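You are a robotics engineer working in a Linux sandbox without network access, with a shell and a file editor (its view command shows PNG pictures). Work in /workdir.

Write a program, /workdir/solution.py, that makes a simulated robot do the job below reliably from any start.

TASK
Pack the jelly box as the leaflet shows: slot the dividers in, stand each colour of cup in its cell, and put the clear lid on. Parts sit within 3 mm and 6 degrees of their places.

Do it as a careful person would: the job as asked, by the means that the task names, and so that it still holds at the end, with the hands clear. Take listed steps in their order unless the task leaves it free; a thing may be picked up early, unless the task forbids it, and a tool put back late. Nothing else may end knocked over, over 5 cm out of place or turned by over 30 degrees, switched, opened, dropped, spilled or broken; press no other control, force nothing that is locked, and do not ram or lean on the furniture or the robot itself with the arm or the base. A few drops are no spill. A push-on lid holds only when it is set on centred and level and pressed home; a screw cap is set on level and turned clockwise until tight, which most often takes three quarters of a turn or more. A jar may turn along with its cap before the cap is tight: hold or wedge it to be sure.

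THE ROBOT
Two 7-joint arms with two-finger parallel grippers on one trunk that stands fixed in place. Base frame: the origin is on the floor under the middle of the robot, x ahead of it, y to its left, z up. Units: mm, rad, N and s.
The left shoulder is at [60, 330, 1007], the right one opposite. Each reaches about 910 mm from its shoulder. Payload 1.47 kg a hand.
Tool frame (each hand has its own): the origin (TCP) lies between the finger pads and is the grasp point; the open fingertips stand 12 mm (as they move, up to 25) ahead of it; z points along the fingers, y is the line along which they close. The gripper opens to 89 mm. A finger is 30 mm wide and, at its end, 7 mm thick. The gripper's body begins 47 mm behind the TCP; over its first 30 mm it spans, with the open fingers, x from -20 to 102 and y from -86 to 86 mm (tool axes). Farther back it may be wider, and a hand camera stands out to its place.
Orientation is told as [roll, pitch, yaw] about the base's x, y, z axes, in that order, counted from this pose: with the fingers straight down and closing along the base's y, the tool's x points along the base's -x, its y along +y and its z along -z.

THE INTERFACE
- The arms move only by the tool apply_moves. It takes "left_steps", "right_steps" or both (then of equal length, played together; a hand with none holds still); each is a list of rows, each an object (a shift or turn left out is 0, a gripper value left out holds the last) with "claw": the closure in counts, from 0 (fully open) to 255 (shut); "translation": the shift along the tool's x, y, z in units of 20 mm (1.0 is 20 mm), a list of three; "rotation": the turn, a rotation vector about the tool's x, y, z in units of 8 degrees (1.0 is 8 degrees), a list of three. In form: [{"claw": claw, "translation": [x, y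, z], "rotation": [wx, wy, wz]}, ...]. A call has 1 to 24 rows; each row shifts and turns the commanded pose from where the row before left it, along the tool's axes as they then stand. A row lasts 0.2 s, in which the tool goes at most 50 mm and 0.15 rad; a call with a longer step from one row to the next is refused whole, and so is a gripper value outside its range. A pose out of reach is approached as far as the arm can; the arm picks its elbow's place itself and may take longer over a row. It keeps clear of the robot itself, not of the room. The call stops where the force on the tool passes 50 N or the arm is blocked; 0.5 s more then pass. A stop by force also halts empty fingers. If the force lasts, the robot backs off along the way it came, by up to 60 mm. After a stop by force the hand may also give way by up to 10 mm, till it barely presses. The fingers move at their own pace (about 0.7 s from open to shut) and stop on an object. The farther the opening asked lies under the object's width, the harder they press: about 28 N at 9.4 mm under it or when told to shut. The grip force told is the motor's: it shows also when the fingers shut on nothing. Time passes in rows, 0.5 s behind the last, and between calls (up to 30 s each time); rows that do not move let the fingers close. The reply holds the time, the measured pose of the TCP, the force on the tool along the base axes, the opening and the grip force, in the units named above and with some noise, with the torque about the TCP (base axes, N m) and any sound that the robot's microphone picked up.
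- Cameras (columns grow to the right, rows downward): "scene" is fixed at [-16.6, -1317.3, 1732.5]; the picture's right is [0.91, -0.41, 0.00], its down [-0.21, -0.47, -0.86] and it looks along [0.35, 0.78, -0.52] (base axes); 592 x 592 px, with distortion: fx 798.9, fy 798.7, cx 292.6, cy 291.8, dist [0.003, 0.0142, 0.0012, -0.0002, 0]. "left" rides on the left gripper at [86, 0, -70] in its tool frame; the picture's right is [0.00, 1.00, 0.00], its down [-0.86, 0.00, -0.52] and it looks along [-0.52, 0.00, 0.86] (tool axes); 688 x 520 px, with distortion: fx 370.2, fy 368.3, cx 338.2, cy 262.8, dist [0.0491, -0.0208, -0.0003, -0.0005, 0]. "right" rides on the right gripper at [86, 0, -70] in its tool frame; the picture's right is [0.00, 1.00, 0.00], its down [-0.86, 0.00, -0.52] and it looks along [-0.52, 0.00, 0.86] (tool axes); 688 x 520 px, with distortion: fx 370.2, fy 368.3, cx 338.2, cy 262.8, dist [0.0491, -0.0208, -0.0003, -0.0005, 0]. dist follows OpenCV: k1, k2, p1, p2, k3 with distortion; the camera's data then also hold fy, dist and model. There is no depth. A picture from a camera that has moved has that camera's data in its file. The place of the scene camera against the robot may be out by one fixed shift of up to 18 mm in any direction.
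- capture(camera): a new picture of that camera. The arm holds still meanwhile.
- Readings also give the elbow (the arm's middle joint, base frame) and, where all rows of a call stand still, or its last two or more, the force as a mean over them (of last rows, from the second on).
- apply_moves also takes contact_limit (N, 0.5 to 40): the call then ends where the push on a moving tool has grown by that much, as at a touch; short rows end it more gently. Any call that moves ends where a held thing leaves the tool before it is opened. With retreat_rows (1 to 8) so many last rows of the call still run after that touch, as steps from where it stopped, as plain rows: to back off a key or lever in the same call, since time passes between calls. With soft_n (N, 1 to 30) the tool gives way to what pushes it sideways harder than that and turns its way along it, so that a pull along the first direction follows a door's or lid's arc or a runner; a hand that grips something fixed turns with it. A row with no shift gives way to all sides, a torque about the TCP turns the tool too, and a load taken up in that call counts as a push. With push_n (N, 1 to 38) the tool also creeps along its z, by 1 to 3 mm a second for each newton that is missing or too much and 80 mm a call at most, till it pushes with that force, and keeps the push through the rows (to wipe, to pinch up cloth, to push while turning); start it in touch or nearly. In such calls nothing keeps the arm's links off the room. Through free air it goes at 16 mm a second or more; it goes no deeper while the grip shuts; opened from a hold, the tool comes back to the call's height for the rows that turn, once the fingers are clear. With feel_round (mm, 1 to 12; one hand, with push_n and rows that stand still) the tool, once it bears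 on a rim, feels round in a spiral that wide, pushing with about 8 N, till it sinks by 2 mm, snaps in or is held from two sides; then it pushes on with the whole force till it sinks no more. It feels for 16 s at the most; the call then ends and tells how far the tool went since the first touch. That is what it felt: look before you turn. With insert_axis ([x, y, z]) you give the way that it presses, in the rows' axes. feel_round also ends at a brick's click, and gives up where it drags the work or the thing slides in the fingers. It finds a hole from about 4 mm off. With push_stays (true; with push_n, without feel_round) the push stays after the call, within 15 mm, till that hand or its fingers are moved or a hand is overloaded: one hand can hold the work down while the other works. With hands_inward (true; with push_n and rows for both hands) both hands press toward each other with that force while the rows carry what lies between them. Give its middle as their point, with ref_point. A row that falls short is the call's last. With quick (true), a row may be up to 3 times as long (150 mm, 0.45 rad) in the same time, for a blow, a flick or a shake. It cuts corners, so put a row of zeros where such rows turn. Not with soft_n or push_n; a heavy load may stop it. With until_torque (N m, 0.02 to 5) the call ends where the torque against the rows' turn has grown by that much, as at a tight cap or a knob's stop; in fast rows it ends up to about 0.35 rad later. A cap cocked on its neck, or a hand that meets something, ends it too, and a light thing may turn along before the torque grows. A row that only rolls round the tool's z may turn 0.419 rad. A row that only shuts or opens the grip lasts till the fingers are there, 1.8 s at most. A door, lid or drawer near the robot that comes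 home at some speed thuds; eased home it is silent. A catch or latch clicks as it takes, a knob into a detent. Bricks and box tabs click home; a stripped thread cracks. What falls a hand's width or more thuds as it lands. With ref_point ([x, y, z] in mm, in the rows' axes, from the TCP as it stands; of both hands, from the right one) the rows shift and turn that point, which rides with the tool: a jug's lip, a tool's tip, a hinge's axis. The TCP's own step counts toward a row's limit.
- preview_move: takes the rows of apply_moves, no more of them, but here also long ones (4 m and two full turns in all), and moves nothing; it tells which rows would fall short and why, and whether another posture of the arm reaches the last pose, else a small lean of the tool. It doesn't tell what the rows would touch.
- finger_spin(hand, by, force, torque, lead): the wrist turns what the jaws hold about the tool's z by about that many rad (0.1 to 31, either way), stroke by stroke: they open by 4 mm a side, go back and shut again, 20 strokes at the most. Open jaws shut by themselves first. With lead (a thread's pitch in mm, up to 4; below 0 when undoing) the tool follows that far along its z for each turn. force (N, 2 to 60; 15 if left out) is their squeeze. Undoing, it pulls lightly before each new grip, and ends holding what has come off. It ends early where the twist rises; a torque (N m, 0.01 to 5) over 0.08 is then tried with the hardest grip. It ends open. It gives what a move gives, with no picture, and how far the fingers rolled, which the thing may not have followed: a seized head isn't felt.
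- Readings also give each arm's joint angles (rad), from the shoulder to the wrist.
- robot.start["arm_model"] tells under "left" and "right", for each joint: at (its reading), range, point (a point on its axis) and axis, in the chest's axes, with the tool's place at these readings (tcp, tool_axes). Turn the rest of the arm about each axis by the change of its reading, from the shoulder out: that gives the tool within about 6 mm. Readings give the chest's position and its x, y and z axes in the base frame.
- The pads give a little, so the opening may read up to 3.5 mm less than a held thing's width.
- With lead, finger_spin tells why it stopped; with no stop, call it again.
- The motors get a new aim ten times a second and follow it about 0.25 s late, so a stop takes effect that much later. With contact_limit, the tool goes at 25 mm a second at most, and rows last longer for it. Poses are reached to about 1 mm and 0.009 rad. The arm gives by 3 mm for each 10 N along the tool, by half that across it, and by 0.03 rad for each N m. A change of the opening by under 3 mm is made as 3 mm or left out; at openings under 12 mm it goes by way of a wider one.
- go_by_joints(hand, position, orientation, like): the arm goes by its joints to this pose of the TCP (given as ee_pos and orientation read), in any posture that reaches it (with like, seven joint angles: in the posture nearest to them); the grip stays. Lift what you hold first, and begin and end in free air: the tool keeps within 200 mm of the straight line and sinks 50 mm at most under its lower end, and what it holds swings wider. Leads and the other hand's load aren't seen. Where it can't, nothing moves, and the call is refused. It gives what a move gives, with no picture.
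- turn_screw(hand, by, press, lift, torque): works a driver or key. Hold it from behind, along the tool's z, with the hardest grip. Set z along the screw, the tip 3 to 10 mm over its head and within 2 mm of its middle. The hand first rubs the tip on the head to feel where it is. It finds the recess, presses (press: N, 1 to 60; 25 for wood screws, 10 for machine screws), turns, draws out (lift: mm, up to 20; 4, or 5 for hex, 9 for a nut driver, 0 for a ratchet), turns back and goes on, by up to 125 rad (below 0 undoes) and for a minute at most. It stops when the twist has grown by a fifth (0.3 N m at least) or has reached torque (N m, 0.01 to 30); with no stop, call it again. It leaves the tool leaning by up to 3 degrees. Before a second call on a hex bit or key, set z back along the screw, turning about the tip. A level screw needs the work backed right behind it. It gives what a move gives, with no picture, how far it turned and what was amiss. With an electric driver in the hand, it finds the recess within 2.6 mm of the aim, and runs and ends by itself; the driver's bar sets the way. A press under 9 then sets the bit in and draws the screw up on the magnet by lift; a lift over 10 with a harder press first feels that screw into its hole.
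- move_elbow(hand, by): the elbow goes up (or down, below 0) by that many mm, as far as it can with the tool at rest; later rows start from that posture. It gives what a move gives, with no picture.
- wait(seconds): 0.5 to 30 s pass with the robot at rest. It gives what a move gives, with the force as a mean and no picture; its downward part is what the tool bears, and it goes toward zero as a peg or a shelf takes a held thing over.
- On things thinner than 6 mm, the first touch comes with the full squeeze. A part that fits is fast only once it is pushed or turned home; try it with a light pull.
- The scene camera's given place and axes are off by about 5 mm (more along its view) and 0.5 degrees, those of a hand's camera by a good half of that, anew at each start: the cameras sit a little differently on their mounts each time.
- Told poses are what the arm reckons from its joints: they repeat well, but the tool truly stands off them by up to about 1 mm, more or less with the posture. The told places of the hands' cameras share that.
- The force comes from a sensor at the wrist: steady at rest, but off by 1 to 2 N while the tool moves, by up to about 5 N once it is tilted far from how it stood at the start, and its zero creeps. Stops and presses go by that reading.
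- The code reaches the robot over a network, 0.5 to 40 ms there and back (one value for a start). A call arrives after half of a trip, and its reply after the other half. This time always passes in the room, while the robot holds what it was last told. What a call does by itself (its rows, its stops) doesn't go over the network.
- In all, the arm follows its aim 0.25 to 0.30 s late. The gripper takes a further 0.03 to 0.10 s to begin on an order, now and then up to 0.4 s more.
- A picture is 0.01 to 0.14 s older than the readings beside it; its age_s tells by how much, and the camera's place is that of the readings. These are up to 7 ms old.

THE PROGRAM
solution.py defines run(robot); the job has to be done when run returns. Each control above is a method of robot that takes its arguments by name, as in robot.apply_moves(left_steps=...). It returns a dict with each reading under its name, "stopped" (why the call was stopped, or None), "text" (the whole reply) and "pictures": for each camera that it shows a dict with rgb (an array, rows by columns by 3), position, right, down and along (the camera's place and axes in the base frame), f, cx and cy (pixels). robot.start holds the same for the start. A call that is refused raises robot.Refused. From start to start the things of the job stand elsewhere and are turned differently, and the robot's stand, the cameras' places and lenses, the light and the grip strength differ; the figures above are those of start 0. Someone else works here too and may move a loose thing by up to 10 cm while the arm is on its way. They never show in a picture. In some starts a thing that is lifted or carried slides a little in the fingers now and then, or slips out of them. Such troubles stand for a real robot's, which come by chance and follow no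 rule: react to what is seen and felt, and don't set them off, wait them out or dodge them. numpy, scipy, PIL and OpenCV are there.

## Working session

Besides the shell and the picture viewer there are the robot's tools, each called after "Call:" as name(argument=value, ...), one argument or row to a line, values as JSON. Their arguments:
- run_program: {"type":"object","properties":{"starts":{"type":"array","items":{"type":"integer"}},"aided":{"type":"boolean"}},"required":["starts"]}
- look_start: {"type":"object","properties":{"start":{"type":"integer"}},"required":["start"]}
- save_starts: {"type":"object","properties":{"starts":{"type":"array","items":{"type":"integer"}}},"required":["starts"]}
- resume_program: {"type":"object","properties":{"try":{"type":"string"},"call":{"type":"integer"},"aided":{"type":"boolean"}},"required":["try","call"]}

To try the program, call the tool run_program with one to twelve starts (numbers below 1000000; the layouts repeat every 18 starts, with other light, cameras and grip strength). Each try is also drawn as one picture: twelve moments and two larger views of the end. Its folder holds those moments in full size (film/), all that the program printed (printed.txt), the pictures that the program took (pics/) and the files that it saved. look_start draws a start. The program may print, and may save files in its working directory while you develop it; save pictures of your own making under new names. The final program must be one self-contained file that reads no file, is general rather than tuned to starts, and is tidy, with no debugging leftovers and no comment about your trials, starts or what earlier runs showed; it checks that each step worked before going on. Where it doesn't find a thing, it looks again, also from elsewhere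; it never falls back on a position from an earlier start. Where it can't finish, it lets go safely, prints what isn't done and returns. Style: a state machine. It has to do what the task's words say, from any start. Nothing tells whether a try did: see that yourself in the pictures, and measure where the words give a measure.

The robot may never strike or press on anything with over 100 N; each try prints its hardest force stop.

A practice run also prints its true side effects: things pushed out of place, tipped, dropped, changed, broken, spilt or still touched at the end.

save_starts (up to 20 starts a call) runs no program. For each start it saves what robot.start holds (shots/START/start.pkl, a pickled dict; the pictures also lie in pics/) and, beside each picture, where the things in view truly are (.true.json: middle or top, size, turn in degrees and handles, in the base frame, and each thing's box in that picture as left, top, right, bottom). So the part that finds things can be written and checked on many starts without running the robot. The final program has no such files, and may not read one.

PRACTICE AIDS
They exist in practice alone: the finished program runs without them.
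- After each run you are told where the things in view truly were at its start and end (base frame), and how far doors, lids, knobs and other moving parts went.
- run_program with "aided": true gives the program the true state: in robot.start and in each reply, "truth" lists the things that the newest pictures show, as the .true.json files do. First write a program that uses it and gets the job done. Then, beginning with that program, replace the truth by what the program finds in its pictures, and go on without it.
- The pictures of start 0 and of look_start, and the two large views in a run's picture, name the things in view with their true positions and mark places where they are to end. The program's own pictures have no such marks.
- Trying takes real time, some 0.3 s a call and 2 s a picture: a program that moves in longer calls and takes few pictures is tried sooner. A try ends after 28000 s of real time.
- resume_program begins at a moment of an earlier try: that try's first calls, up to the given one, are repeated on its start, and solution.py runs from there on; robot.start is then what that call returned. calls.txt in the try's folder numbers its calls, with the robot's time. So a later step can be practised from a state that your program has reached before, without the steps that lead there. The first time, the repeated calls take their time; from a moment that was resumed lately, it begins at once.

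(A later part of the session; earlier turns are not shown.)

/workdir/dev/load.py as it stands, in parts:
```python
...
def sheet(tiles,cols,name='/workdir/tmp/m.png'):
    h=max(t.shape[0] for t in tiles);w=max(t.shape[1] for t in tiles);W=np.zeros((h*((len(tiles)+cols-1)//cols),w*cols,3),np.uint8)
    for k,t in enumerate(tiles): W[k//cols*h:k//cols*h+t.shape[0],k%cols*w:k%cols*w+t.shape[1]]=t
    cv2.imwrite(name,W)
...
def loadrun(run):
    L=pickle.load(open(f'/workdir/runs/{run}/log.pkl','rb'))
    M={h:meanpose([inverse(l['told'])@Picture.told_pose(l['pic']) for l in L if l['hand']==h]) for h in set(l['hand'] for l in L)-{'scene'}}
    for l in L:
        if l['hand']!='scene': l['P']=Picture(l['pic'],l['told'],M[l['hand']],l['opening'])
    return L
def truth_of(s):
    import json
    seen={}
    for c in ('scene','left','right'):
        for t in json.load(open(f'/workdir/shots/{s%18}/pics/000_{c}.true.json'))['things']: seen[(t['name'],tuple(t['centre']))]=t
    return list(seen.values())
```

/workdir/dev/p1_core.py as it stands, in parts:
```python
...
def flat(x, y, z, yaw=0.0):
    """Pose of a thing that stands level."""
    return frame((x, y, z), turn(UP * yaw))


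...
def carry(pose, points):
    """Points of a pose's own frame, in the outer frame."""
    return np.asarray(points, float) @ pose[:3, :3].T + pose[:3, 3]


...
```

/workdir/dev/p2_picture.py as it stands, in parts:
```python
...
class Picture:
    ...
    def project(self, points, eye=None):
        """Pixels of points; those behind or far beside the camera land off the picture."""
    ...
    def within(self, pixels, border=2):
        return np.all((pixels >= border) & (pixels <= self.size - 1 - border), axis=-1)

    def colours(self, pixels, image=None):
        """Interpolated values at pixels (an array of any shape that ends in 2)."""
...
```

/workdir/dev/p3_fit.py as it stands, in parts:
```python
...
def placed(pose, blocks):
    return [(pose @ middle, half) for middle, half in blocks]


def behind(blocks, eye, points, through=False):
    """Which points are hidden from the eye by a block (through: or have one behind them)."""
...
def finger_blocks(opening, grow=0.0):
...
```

```bash
cd /workdir && cat dev/load.py dev/exp_util.py dev/show.py tmp/e3.py
```

```text
import glob as _g
for _f in sorted(_g.glob('/workdir/dev/p[0-9]*.py'))+['/workdir/dev/exp_util.py']: exec(compile(open(_f).read(),_f,'exec'))
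def meanpose(M): return frame(np.mean([m[:3,3] for m in M],0),Rotation.from_matrix([m[:3,:3] for m in M]).mean().as_matrix())
def draw(p,sets,scale=1.5,crop=None,gamma=0.75):
    im=(255*(p.rgb[...,::-1]/255.)**gamma).astype(np.uint8); o=np.zeros(2)
    if crop: im=im[crop[1]:crop[3],crop[0]:crop[2]];o=np.array(crop[:2])
    im=cv2.resize(im,None,fx=scale,fy=scale,interpolation=cv2.INTER_CUBIC)
    for P,c in sets:
        P=np.asarray(P); uv=p.project(P) if P.shape[-1]==3 else P
        for u in (uv-o+.5)*scale-.5:
            if abs(u).max()<1e4: cv2.circle(im,(int(round(u[0])),int(round(u[1]))),1 if scale>=1.5 else 0,c,-1)
    return im
def sheet(tiles,cols,name='/workdir/tmp/m.png'):
    h=max(t.shape[0] for t in tiles);w=max(t.shape[1] for t in tiles);W=np.zeros((h*((len(tiles)+cols-1)//cols),w*cols,3),np.uint8)
    for k,t in enumerate(tiles): W[k//cols*h:k//cols*h+t.shape[0],k%cols*w:k%cols*w+t.shape[1]]=t
    cv2.imwrite(name,W)
NOMINAL=frame((86,0,-70),np.array([[0,1,0],[-0.856,0,-0.517],[-0.517,0,0.856]]).T)
NOMINAL[:3,:3]=Rotation.from_matrix(NOMINAL[:3,:3]).as_matrix()
def loadrun(run):
    L=pickle.load(open(f'/workdir/runs/{run}/log.pkl','rb'))
    M={h:meanpose([inverse(l['told'])@Picture.told_pose(l['pic']) for l in L if l['hand']==h]) for h in set(l['hand'] for l in L)-{'scene'}}
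    for l in L:
        if l['hand']!='scene': l['P']=Picture(l['pic'],l['told'],M[l['hand']],l['opening'])
    return L
def truth_of(s):
    import json
    seen={}
    for c in ('scene','left','right'):
        for t in json.load(open(f'/workdir/shots/{s%18}/pics/000_{c}.true.json'))['things']: seen[(t['name'],tuple(t['centre']))]=t
    return list(seen.values())
import pickle
np.set_printoptions(precision=3,suppress=True,linewidth=200)
def told(r,h): return frame(r[h+'_ee_pos'],Rotation.from_euler('xyz',r[h+'_orientation']).as_matrix()@TOOL_DOWN)
class X:
    def __init__(s,robot):
        s.r=robot;s.last=dict(robot.start);st=robot.start
        s.k={h:Linkage(st['arm_model'][h],frame((0,0,1007))) for h in ('left','right')}
        s.cmd={h:told(st,h) for h in s.k}; s.log=[]
    def go(s,h,T):
        q,ok=s.k[h].solve(T)
        if not ok[0]: print('no ik',T[:3,3]); return False
        try: s.last=s.r.go_by_joints(hand=h,position=T[:3,3].tolist(),orientation=Rotation.from_matrix(T[:3,:3]@TOOL_DOWN).as_euler('xyz').tolist(),like=q[0].tolist())
        except s.r.Refused as e: print('refused',e); return False
        s.cmd[h]=T; s.rep(h,'go'); return True
    def rep(s,h,w):
        M=told(s.last,h);T=s.cmd[h]
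        print(w,h,T[:3,3],'err',M[:3,3]-T[:3,3],turn_vector(M[:3,:3]@T[:3,:3].T),'F',s.last[h+'_ft_force'],'o',s.last[h+'_opening'],s.last[h+'_finger_force'],'t',s.last['t'],s.last['stopped'] or '')
    def move(s,h,T,step=40,claw=None,hold=0,**kw):
        A=s.cmd[h];w=turn_vector(A[:3,:3].T@T[:3,:3]);d=T[:3,3]-A[:3,3]
        n=max(1,int(np.ceil(max(np.linalg.norm(d)/step,np.linalg.norm(w)/0.12))))
        rows=[{'translation':((A[:3,:3]@turn(w*i/n)).T@d/n/20).tolist(),'rotation':(np.degrees(w/n)/8).tolist()} for i in range(n)]+[{}]*hold
        if claw is not None: rows[0]={**rows[0],'claw':claw}
        s.cmd[h]=T
        for k in range(0,len(rows),24):
            s.last=s.r.apply_moves(**{h+'_steps':rows[k:k+24]},**kw)
            if s.last['stopped']: break
        s.rep(h,'mv')
        if s.last['stopped']: s.cmd[h]=told(s.last,h)
    def claw(s,h,c):
        s.last=s.r.apply_moves(**{h+'_steps':[{'claw':c}]}); s.rep(h,'claw%d'%c)
    def snap(s,h,name):
        r=s.r.capture(camera=h);p=r['pictures'][h]
        hh=h if h!='scene' else 'left'
        s.log.append(dict(name=name,hand=h,pic=p,told=told(s.last,hh),cmd=s.cmd[hh],opening=s.last[hh+'_opening'],truth=r.get('truth'),q=s.last[hh+'_joint angles'],last={k:v for k,v in s.last.items() if k!='pictures'}))
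        s.log[-1]['start_truth']=s.r.start.get('truth'); pickle.dump(s.log,open('log.pkl','wb')); return r
    def thing(s,name):
        tr=s.r.start['truth']
        return [t for t in (tr['things'] if isinstance(tr,dict) else tr) if name in t['name']]
exec(open('/workdir/dev/load.py').read())
import sys
L={l['name']:l for l in pickle.load(open(sys.argv[1]+'/log.pkl','rb'))}
T=[]
for n in sys.argv[3:]:
    im=L[n]['pic']['rgb'][...,::-1].copy(); cv2.putText(im,n,(3,14),0,.5,(0,255,255),1); T.append(im)
sheet(T,int(sys.argv[2]))
def run(robot):
    x=X(robot); rad=np.radians
    x.rep=lambda *a:None
    box=x.thing('box base')[0]; bx,by,_=box['centre']
    park={'left':frame((300,520,1080),pointing(rad(75))),'right':frame((300,-520,1080),pointing(rad(-75)))}
    x.go('left',park['left'])
    import builtins
    for h,ys in (('right',(-270,-20)),('left',(450,180))):
        for px,py in ((400,ys[0]),(560,ys[0]),(560,ys[1]),(400,ys[1])):
            T=frame((px,py-25,1120),pointing(0)); x.go(h,T); x.move(h,T); x.snap(h,'survey'); x.move(h,shifted(T,(0,50,0)),hold=1); x.snap(h,'survey')
        sh=x.k[h].shoulder; az=np.arctan2(by-sh[1],bx-sh[0])
        for yaw,dx,dy,z in [(40,-40,0,250),(40,0,-70,165),(40,0,70,165),(130,0,0,160),(220,0,0,160),(310,0,0,160),(310,0,0,120)]:
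            for lean in (0,10,20,30):
                R=turn(np.array([np.sin(az),-np.cos(az),0])*rad(lean))@pointing(az+rad(yaw))
                T=frame((bx,by,769),R)@frame((dx,dy,-z))
                if x.k[h].solve(T)[1][0]:
                    if x.go(h,T): x.move(h,T); x.snap(h,'box')
                    break
        x.go(h,frame((450,ys[1],1100),pointing(az+rad(310))))
        x.go(h,park[h])
    print('done')
```

View /workdir/start0/pics/000_scene.png

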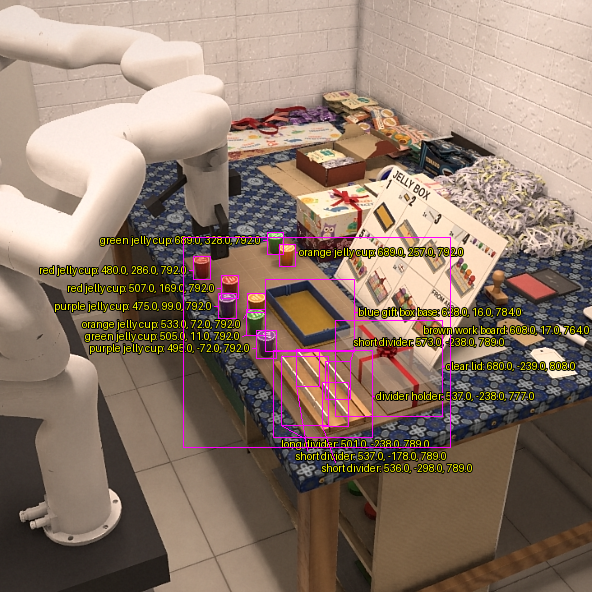

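```bash
cd /workdir && cat tmp/e2.py; cat > tmp/a.py <<'E'
exec(open('/workdir/dev/load.py').read())
L=loadrun('006_start7')
T=[]
for l in L:
    if l['name']=='survey': T.append(l['P'].rgb[...,::-1])
sheet([cv2.resize(t,None,fx=.7,fy=.7,interpolation=cv2.INTER_AREA) for t in T[::2]],4)
for t in truth_of(7): print({k:v for k,v in t.items() if k!='box'})
E
python3 tmp/a.py
```

```text
def claw_for(w): return int(np.clip(round((88.9-w)/0.3500),0,255))
def run(robot):
    x=X(robot); rad=np.radians;h='right'
    x.go('left',frame((330,520,1080),pointing(rad(-40))))
    B=flat(628.4,16.5,769,rad(-90.45))
    def settle(T):
        x.move(h,T,hold=1)
        aim=T
        for i in range(3):
            M=told(x.last,h);d,a=gap_between(M,T)
            if d<0.35 and a<0.0025: break
            aim=frame(aim[:3,3]+0.7*(T[:3,3]-M[:3,3]),turn(0.7*turn_vector(T[:3,:3]@M[:3,:3].T))@aim[:3,:3])
            x.move(h,aim,hold=1)
        M=told(x.last,h);print('  settled',M[:3,3]-T[:3,3],turn_vector(M[:3,:3]@T[:3,:3].T))
    def divider(D,G,off,tag):
        H=frame((off,0,30-15+24.5),pointing(0))
        T=D@H
        x.go(h,shifted(T,UP*80)); x.claw(h,claw_for(24)); x.snap(h,tag+'_above')
        settle(shifted(T,UP*30)); x.snap(h,tag+'_near')
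        x.move(h,shifted(x.cmd[h],-UP*30),contact_limit=5); x.claw(h,255); x.snap(h,tag+'_grip')
        x.move(h,shifted(T,UP*20),step=5); x.move(h,shifted(T,UP*70),step=20); x.snap(h,tag+'_lifted')
        T=G@H
        x.go(h,shifted(T,UP*75)); x.snap(h,tag+'_over')
        settle(shifted(T,UP*36)); x.snap(h,tag+'_mouth')
        for k in range(8):
            x.move(h,shifted(x.cmd[h],-UP*5),step=2.5,contact_limit=10,hold=2); print('   tq',x.last[h+'_wrist_torque'],[l for l in x.last['text'].split('\n') if 'sound' in l or 'hear' in l])
            if x.last['stopped']: break
        x.snap(h,tag+'_in')
        x.claw(h,claw_for(16)); x.move(h,shifted(x.cmd[h],UP*60),step=15); x.snap(h,tag+'_done')
    divider(flat(501,-238,774,rad(-90)),B@flat(0,0,5),-25,'long')
    for k,(a,b) in enumerate(((537,-178),(573,-238),(536,-298))):
        divider(flat(a,b,774,rad(-90)),B@flat((0,-50.5,50.5)[k],0,5,rad(90)),25,'short%d'%k)
    x.go(h,frame((628,16,900),pointing(0)));x.claw(h,0);x.snap(h,'grid')
    # cup
    T=frame((495,-72,815-11+24),pointing(0)); x.go(h,shifted(T,UP*70));x.claw(h,claw_for(55));x.snap(h,'cup_above')
    x.move(h,T,step=15)
    for w in (42,38,35,32): x.claw(h,claw_for(w))
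    x.move(h,shifted(T,UP*70),step=15);x.snap(h,'cup_lifted')
    T=B@frame((75.75,-25.25,5+46-11+24),pointing(rad(0)))
    x.go(h,shifted(T,UP*70));x.snap(h,'cup_over')
    x.move(h,shifted(T,UP*8),step=15);x.move(h,shifted(T,-UP*6),step=2,contact_limit=3);x.snap(h,'cup_in')
    x.claw(h,claw_for(44));x.move(h,shifted(T,UP*70),step=15);x.snap(h,'cup_done')
    # lid
    T=frame((680,-238.5,829+3+24),pointing(0)); x.go(h,shifted(T,UP*70));x.claw(h,claw_for(65));x.snap(h,'lid_above')
    x.move(h,shifted(T,UP*20),step=15);x.move(h,shifted(T,-UP*12),step=2,contact_limit=3);x.snap(h,'lid_touch')
    x.move(h,shifted(T,UP*0),step=3)
    for w in (50,46,42,38,34,30,26,22,18): 
        x.claw(h,claw_for(w))
        if x.last[h+'_finger_force']>24: break
    x.move(h,shifted(T,UP*80),step=10,hold=3);x.snap(h,'lid_lifted')
    T=B@frame((0,0,5+63+24),pointing(rad(90)))
    x.go(h,shifted(T,UP*75));x.snap(h,'lid_over')
    settle(shifted(T,UP*36));x.snap(h,'lid_mouth')
    for k in range(9):
        x.move(h,shifted(x.cmd[h],-UP*5),step=2.5,contact_limit=10,hold=2)
        if x.last['stopped']: break
    x.snap(h,'lid_in');x.claw(h,claw_for(65));x.move(h,shifted(T,UP*70),step=15);x.snap(h,'lid_done')
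{'name': 'blue gift box base', 'centre': [625.0, -40.0, 784.0], 'size': [222.0, 120.0, 30.0], 'yaw': -90.0, 'tilt': 0, 'foot_top_z': [769.0, 799.0]}
{'name': 'long divider', 'centre': [499.0, -295.0, 789.0], 'size': [201.0, 3.0, 30.0], 'yaw': -90.0, 'tilt': 0, 'foot_top_z': [774.0, 804.0]}
{'name': 'short divider', 'centre': [535.0, -235.0, 789.0], 'size': [99.0, 3.0, 30.0], 'yaw': -90.0, 'tilt': 0, 'foot_top_z': [774.0, 804.0]}
{'name': 'short divider', 'centre': [535.0, -355.0, 789.0], 'size': [99.0, 3.0, 30.0], 'yaw': -90.0, 'tilt': 0, 'foot_top_z': [774.0, 804.0]}
{'name': 'short divider', 'centre': [571.0, -295.0, 789.0], 'size': [99.0, 3.0, 30.0], 'yaw': -90.0, 'tilt': 0, 'foot_top_z': [774.0, 804.0]}
{'name': 'red jelly cup', 'centre': [524.0, 34.0, 792.0], 'size': [37.0, 37.0, 46.0], 'yaw': -34.0, 'tilt': 0, 'foot_top_z': [769.0, 815.0]}
{'name': 'orange jelly cup', 'centre': [427.0, 144.0, 777.0], 'size': [37.0, 37.0, 46.0], 'yaw': -64.0, 'tilt': 84, 'foot_top_z': [753.0, 801.0]}
{'name': 'green jelly cup', 'centre': [708.0, 315.0, 792.0], 'size': [37.0, 37.0, 46.0], 'yaw': 150.0, 'tilt': 0, 'foot_top_z': [769.0, 815.0]}
{'name': 'purple jelly cup', 'centre': [521.0, 299.0, 792.0], 'size': [37.0, 37.0, 46.0], 'yaw': -131.0, 'tilt': 0, 'foot_top_z': [769.0, 815.0]}
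{'name': 'red jelly cup', 'centre': [491.0, -50.0, 792.0], 'size': [37.0, 37.0, 46.0], 'yaw': 59.0, 'tilt': 0, 'foot_top_z': [769.0, 815.0]}
{'name': 'orange jelly cup', 'centre': [711.0, 242.0, 792.0], 'size': [37.0, 37.0, 46.0], 'yaw': -103.0, 'tilt': 0, 'foot_top_z': [769.0, 815.0]}
{'name': 'green jelly cup', 'centre': [536.0, 136.0, 792.0], 'size': [37.0, 37.0, 46.0], 'yaw': -12.0, 'tilt': 0, 'foot_top_z': [769.0, 815.0]}
{'name': 'purple jelly cup', 'centre': [792.0, 151.0, 777.0], 'size': [37.0, 37.0, 46.0], 'yaw': 61.0, 'tilt': 84, 'foot_top_z': [753.0, 801.0]}
{'name': 'clear lid', 'centre': [678.0, -295.0, 808.0], 'size': [216.0, 114.0, 78.0], 'yaw': -90.0, 'tilt': 0, 'foot_top_z': [769.0, 847.0]}
{'name': 'divider holder', 'centre': [535.0, -295.0, 777.0], 'size': [224.0, 100.0, 17.0], 'yaw': -90.0, 'tilt': 0, 'foot_top_z': [769.0, 786.0]}
{'name': 'brown work board', 'centre': [605.0, -40.0, 764.0], 'size': [750.0, 290.0, 9.0], 'yaw': -90.0, 'tilt': 0, 'foot_top_z': [760.0, 769.0]}
```

View /workdir/tmp/m.png

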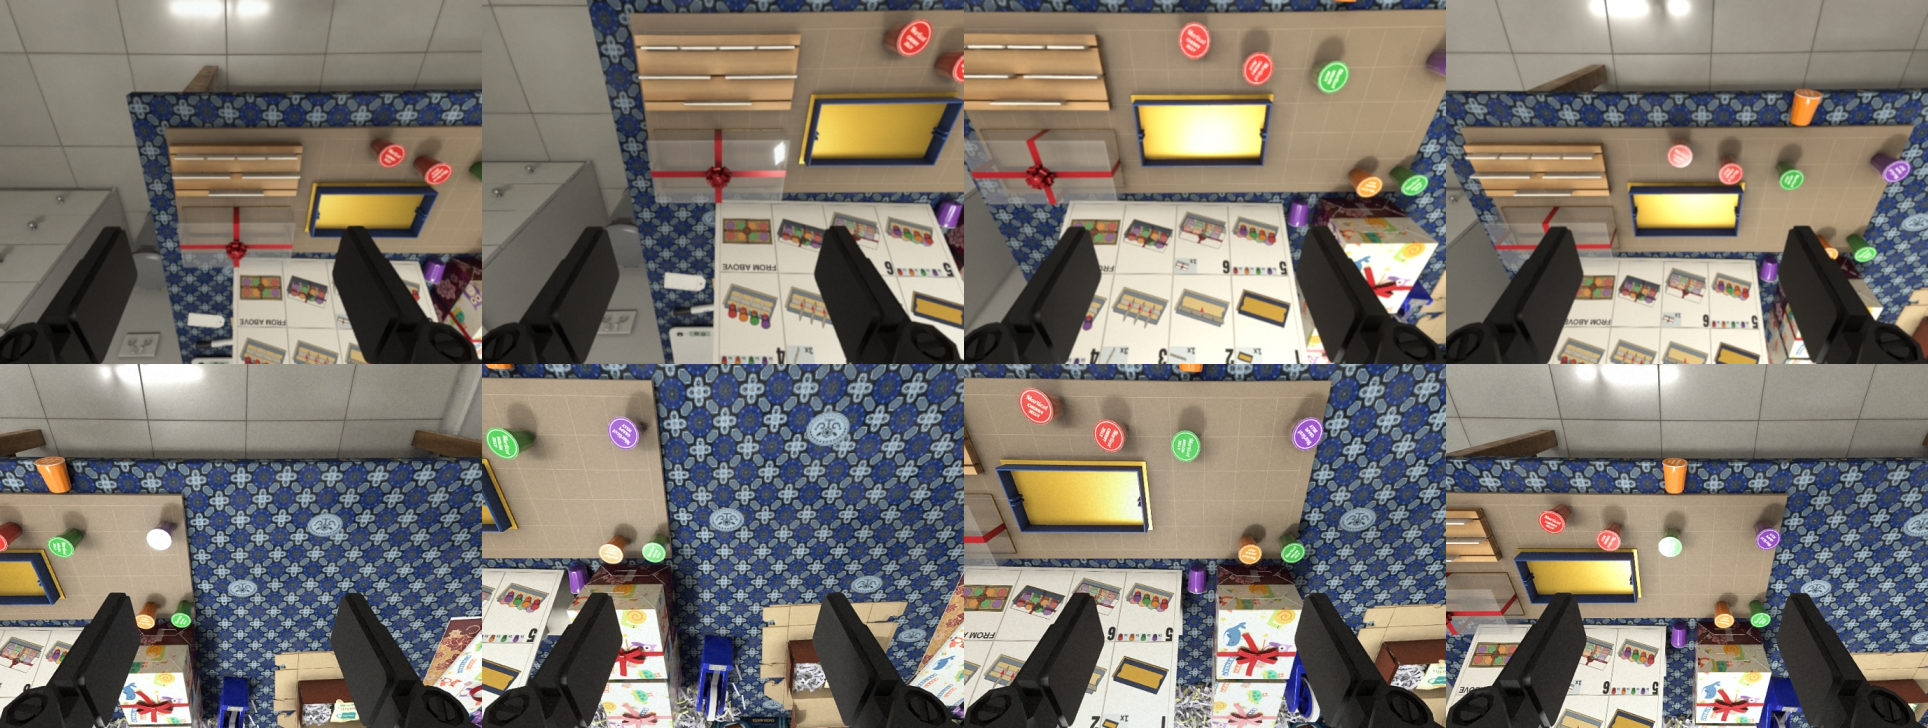

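```bash
cd /workdir && cat > tmp/a.py <<'E'
exec(open('/workdir/dev/load.py').read())
import collections
for s in (2,3,7,12,14,16):
  L=loadrun(f'006_start{s}'); tr=truth_of(s)
  for h in ('right','left'):
    P=[l['P'] for l in L if l['hand']==h and l['name']=='survey']
    S=collections.defaultdict(list)
    def add(k,pts):
        for p in P:
            uv=p.project(np.array(pts,float)); ok=p.within(uv)&~behind(placed(p.tool,finger_blocks(p.opening,5)),p.eye[:3,3],np.array(pts,float))
            if ok.any(): S[k].append(p.colours(uv[ok]))
    g=np.random.default_rng(0)
    for t in tr:
        T=flat(*t['centre'],np.radians(t['yaw'])); n=t['name']
        if 'board' in n: add('board',carry(T,g.uniform(-1,1,(200,3))*[300,130,0]+[0,0,5]))
        if 'cup' in n: add(n[:3],carry(T,g.normal(0,6,(60,3))))
        if 'holder' in n: add('wood',carry(T,g.uniform(-1,1,(60,3))*[100,20,0]+[0,0,8]))
        if 'base' in n:
            add('floor',carry(T,g.uniform(-1,1,(60,3))*[80,30,0]+[0,0,-11])); add('wall',carry(T,g.uniform(-1,1,(60,3))*[80,0,5]+[0,52,0]))
        if 'lid' in n: add('bow',carry(T,g.normal(0,4,(60,3))+[0,0,25]))
    b=np.median(np.vstack(S['board']),0)
    o=f'{s}{h[0]} board {b.round()} '
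    for k in ('red','ora','gre','pur','wood','floor','wall','bow'):
        if not S[k]: continue
        c=np.vstack(S[k]); l=np.log((c+12)/(b+12)); m=np.median(np.c_[l[:,0]-l[:,1],l[:,2]-l[:,1],l[:,1]],0)
        o+=f'{k} {m[0]:.2f},{m[1]:.2f},{m[2]:.1f} '
    print(o)
E
python3 tmp/a.py; python3 dev/show.py runs/005_start0 3 long_near long_lifted long_mouth short0_mouth cup_above cup_over lid_above lid_lifted lid_mouth
```

```text
2r board [194. 163. 123.] red 0.69,0.01,-0.9 ora 0.19,-0.47,0.1 gre -0.58,-0.17,-0.4 pur 0.22,0.63,-0.9 wood 0.06,-0.06,-0.0 floor -0.16,-0.18,0.4 wall -0.02,0.37,-1.0 bow 1.01,0.28,-1.5 
2l board [186. 153. 120.] red 0.67,0.13,-0.7 ora 0.28,-0.36,-0.1 gre -0.49,-0.24,0.3 pur 0.15,0.51,-0.3 wood 0.09,-0.12,-0.1 floor -0.11,-0.25,0.3 wall -0.14,0.23,-0.2 bow 1.23,0.25,-1.9 
3r board [155. 127.  98.] red 0.73,-0.00,-1.0 ora 0.39,-0.42,-0.5 gre -0.76,-0.41,0.3 pur 0.18,0.52,-0.7 wood 0.07,-0.09,0.0 floor 0.06,-0.60,0.3 wall -0.18,0.45,-1.0 bow 1.10,0.26,-1.4 
3l board [170. 144. 113.] red 0.40,0.12,-0.2 ora 0.06,-0.15,0.3 gre -0.68,-0.36,0.3 pur 0.10,0.49,-0.1 wood 0.08,-0.14,0.1 floor -0.07,-0.43,0.4 wall -0.14,0.41,-0.5 bow 1.22,0.25,-1.8 
7r board [154. 132. 103.] red 0.40,0.14,-0.1 ora 0.35,-0.55,0.1 gre -0.49,-0.22,0.4 pur 0.21,0.70,-0.4 wood 0.07,-0.09,0.0 floor -0.05,-0.43,0.5 wall -0.18,0.49,-1.0 bow 1.06,0.26,-1.4 
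7l board [176. 156. 127.] red 0.48,0.11,-0.4 ora 0.29,-0.39,0.0 gre -0.45,-0.24,0.2 pur 0.26,0.75,-0.5 wood 0.07,-0.12,-0.0 floor 0.07,-0.62,0.2 wall -0.17,0.46,-1.1 bow 0.90,0.23,-1.5 
12r board [162. 137. 108.] red 0.54,0.11,-0.4 ora 0.26,-0.35,-0.1 gre -0.51,-0.30,-0.1 pur 0.11,0.54,-0.1 wood 0.08,-0.10,0.0 floor -0.05,-0.50,0.5 wall -0.23,0.52,-1.0 bow 1.02,0.26,-1.1 
12l board [171. 148. 118.] red 0.35,0.14,-0.2 ora 0.05,-0.12,0.3 gre -0.41,-0.16,0.4 pur 0.10,0.47,-0.3 wood 0.10,-0.14,0.0 floor 0.04,-0.54,0.2 wall -0.18,0.40,-0.5 bow 0.95,0.23,-1.6 
14r board [178. 160. 128.] red 0.42,0.10,-0.4 ora 0.41,-0.44,-0.4 gre -0.71,-0.41,0.2 pur 0.21,0.52,-0.8 wood 0.07,-0.09,-0.1 floor -0.10,-0.32,0.4 wall -0.07,0.24,-0.8 bow 1.10,0.25,-1.5 
14l board [174. 157. 127.] red 0.43,0.15,-0.3 ora 0.12,-0.16,0.1 gre -0.63,-0.34,0.1 pur 0.20,0.51,-0.9 wood 0.09,-0.11,-0.1 floor -0.10,0.03,0.4 wall -0.04,-0.22,-0.1 bow 1.13,0.25,-2.0 
16r board [133. 118.  97.] red 0.44,0.11,-0.1 ora 0.26,-0.34,0.2 gre -0.59,-0.36,0.2 pur 0.25,0.79,-0.4 wood 0.07,-0.11,0.1 floor 0.02,-0.58,0.5 wall -0.23,0.48,-1.0 bow 1.09,0.25,-1.4 
16l board [162. 139. 115.] red 0.43,0.12,-0.2 ora 0.09,-0.20,0.3 gre -0.61,-0.32,0.3 pur 0.25,0.74,-0.3 wood 0.09,-0.15,-0.0 floor 0.08,-0.62,0.2 wall -0.24,0.51,-1.0 bow 1.22,0.26,-2.3 
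```

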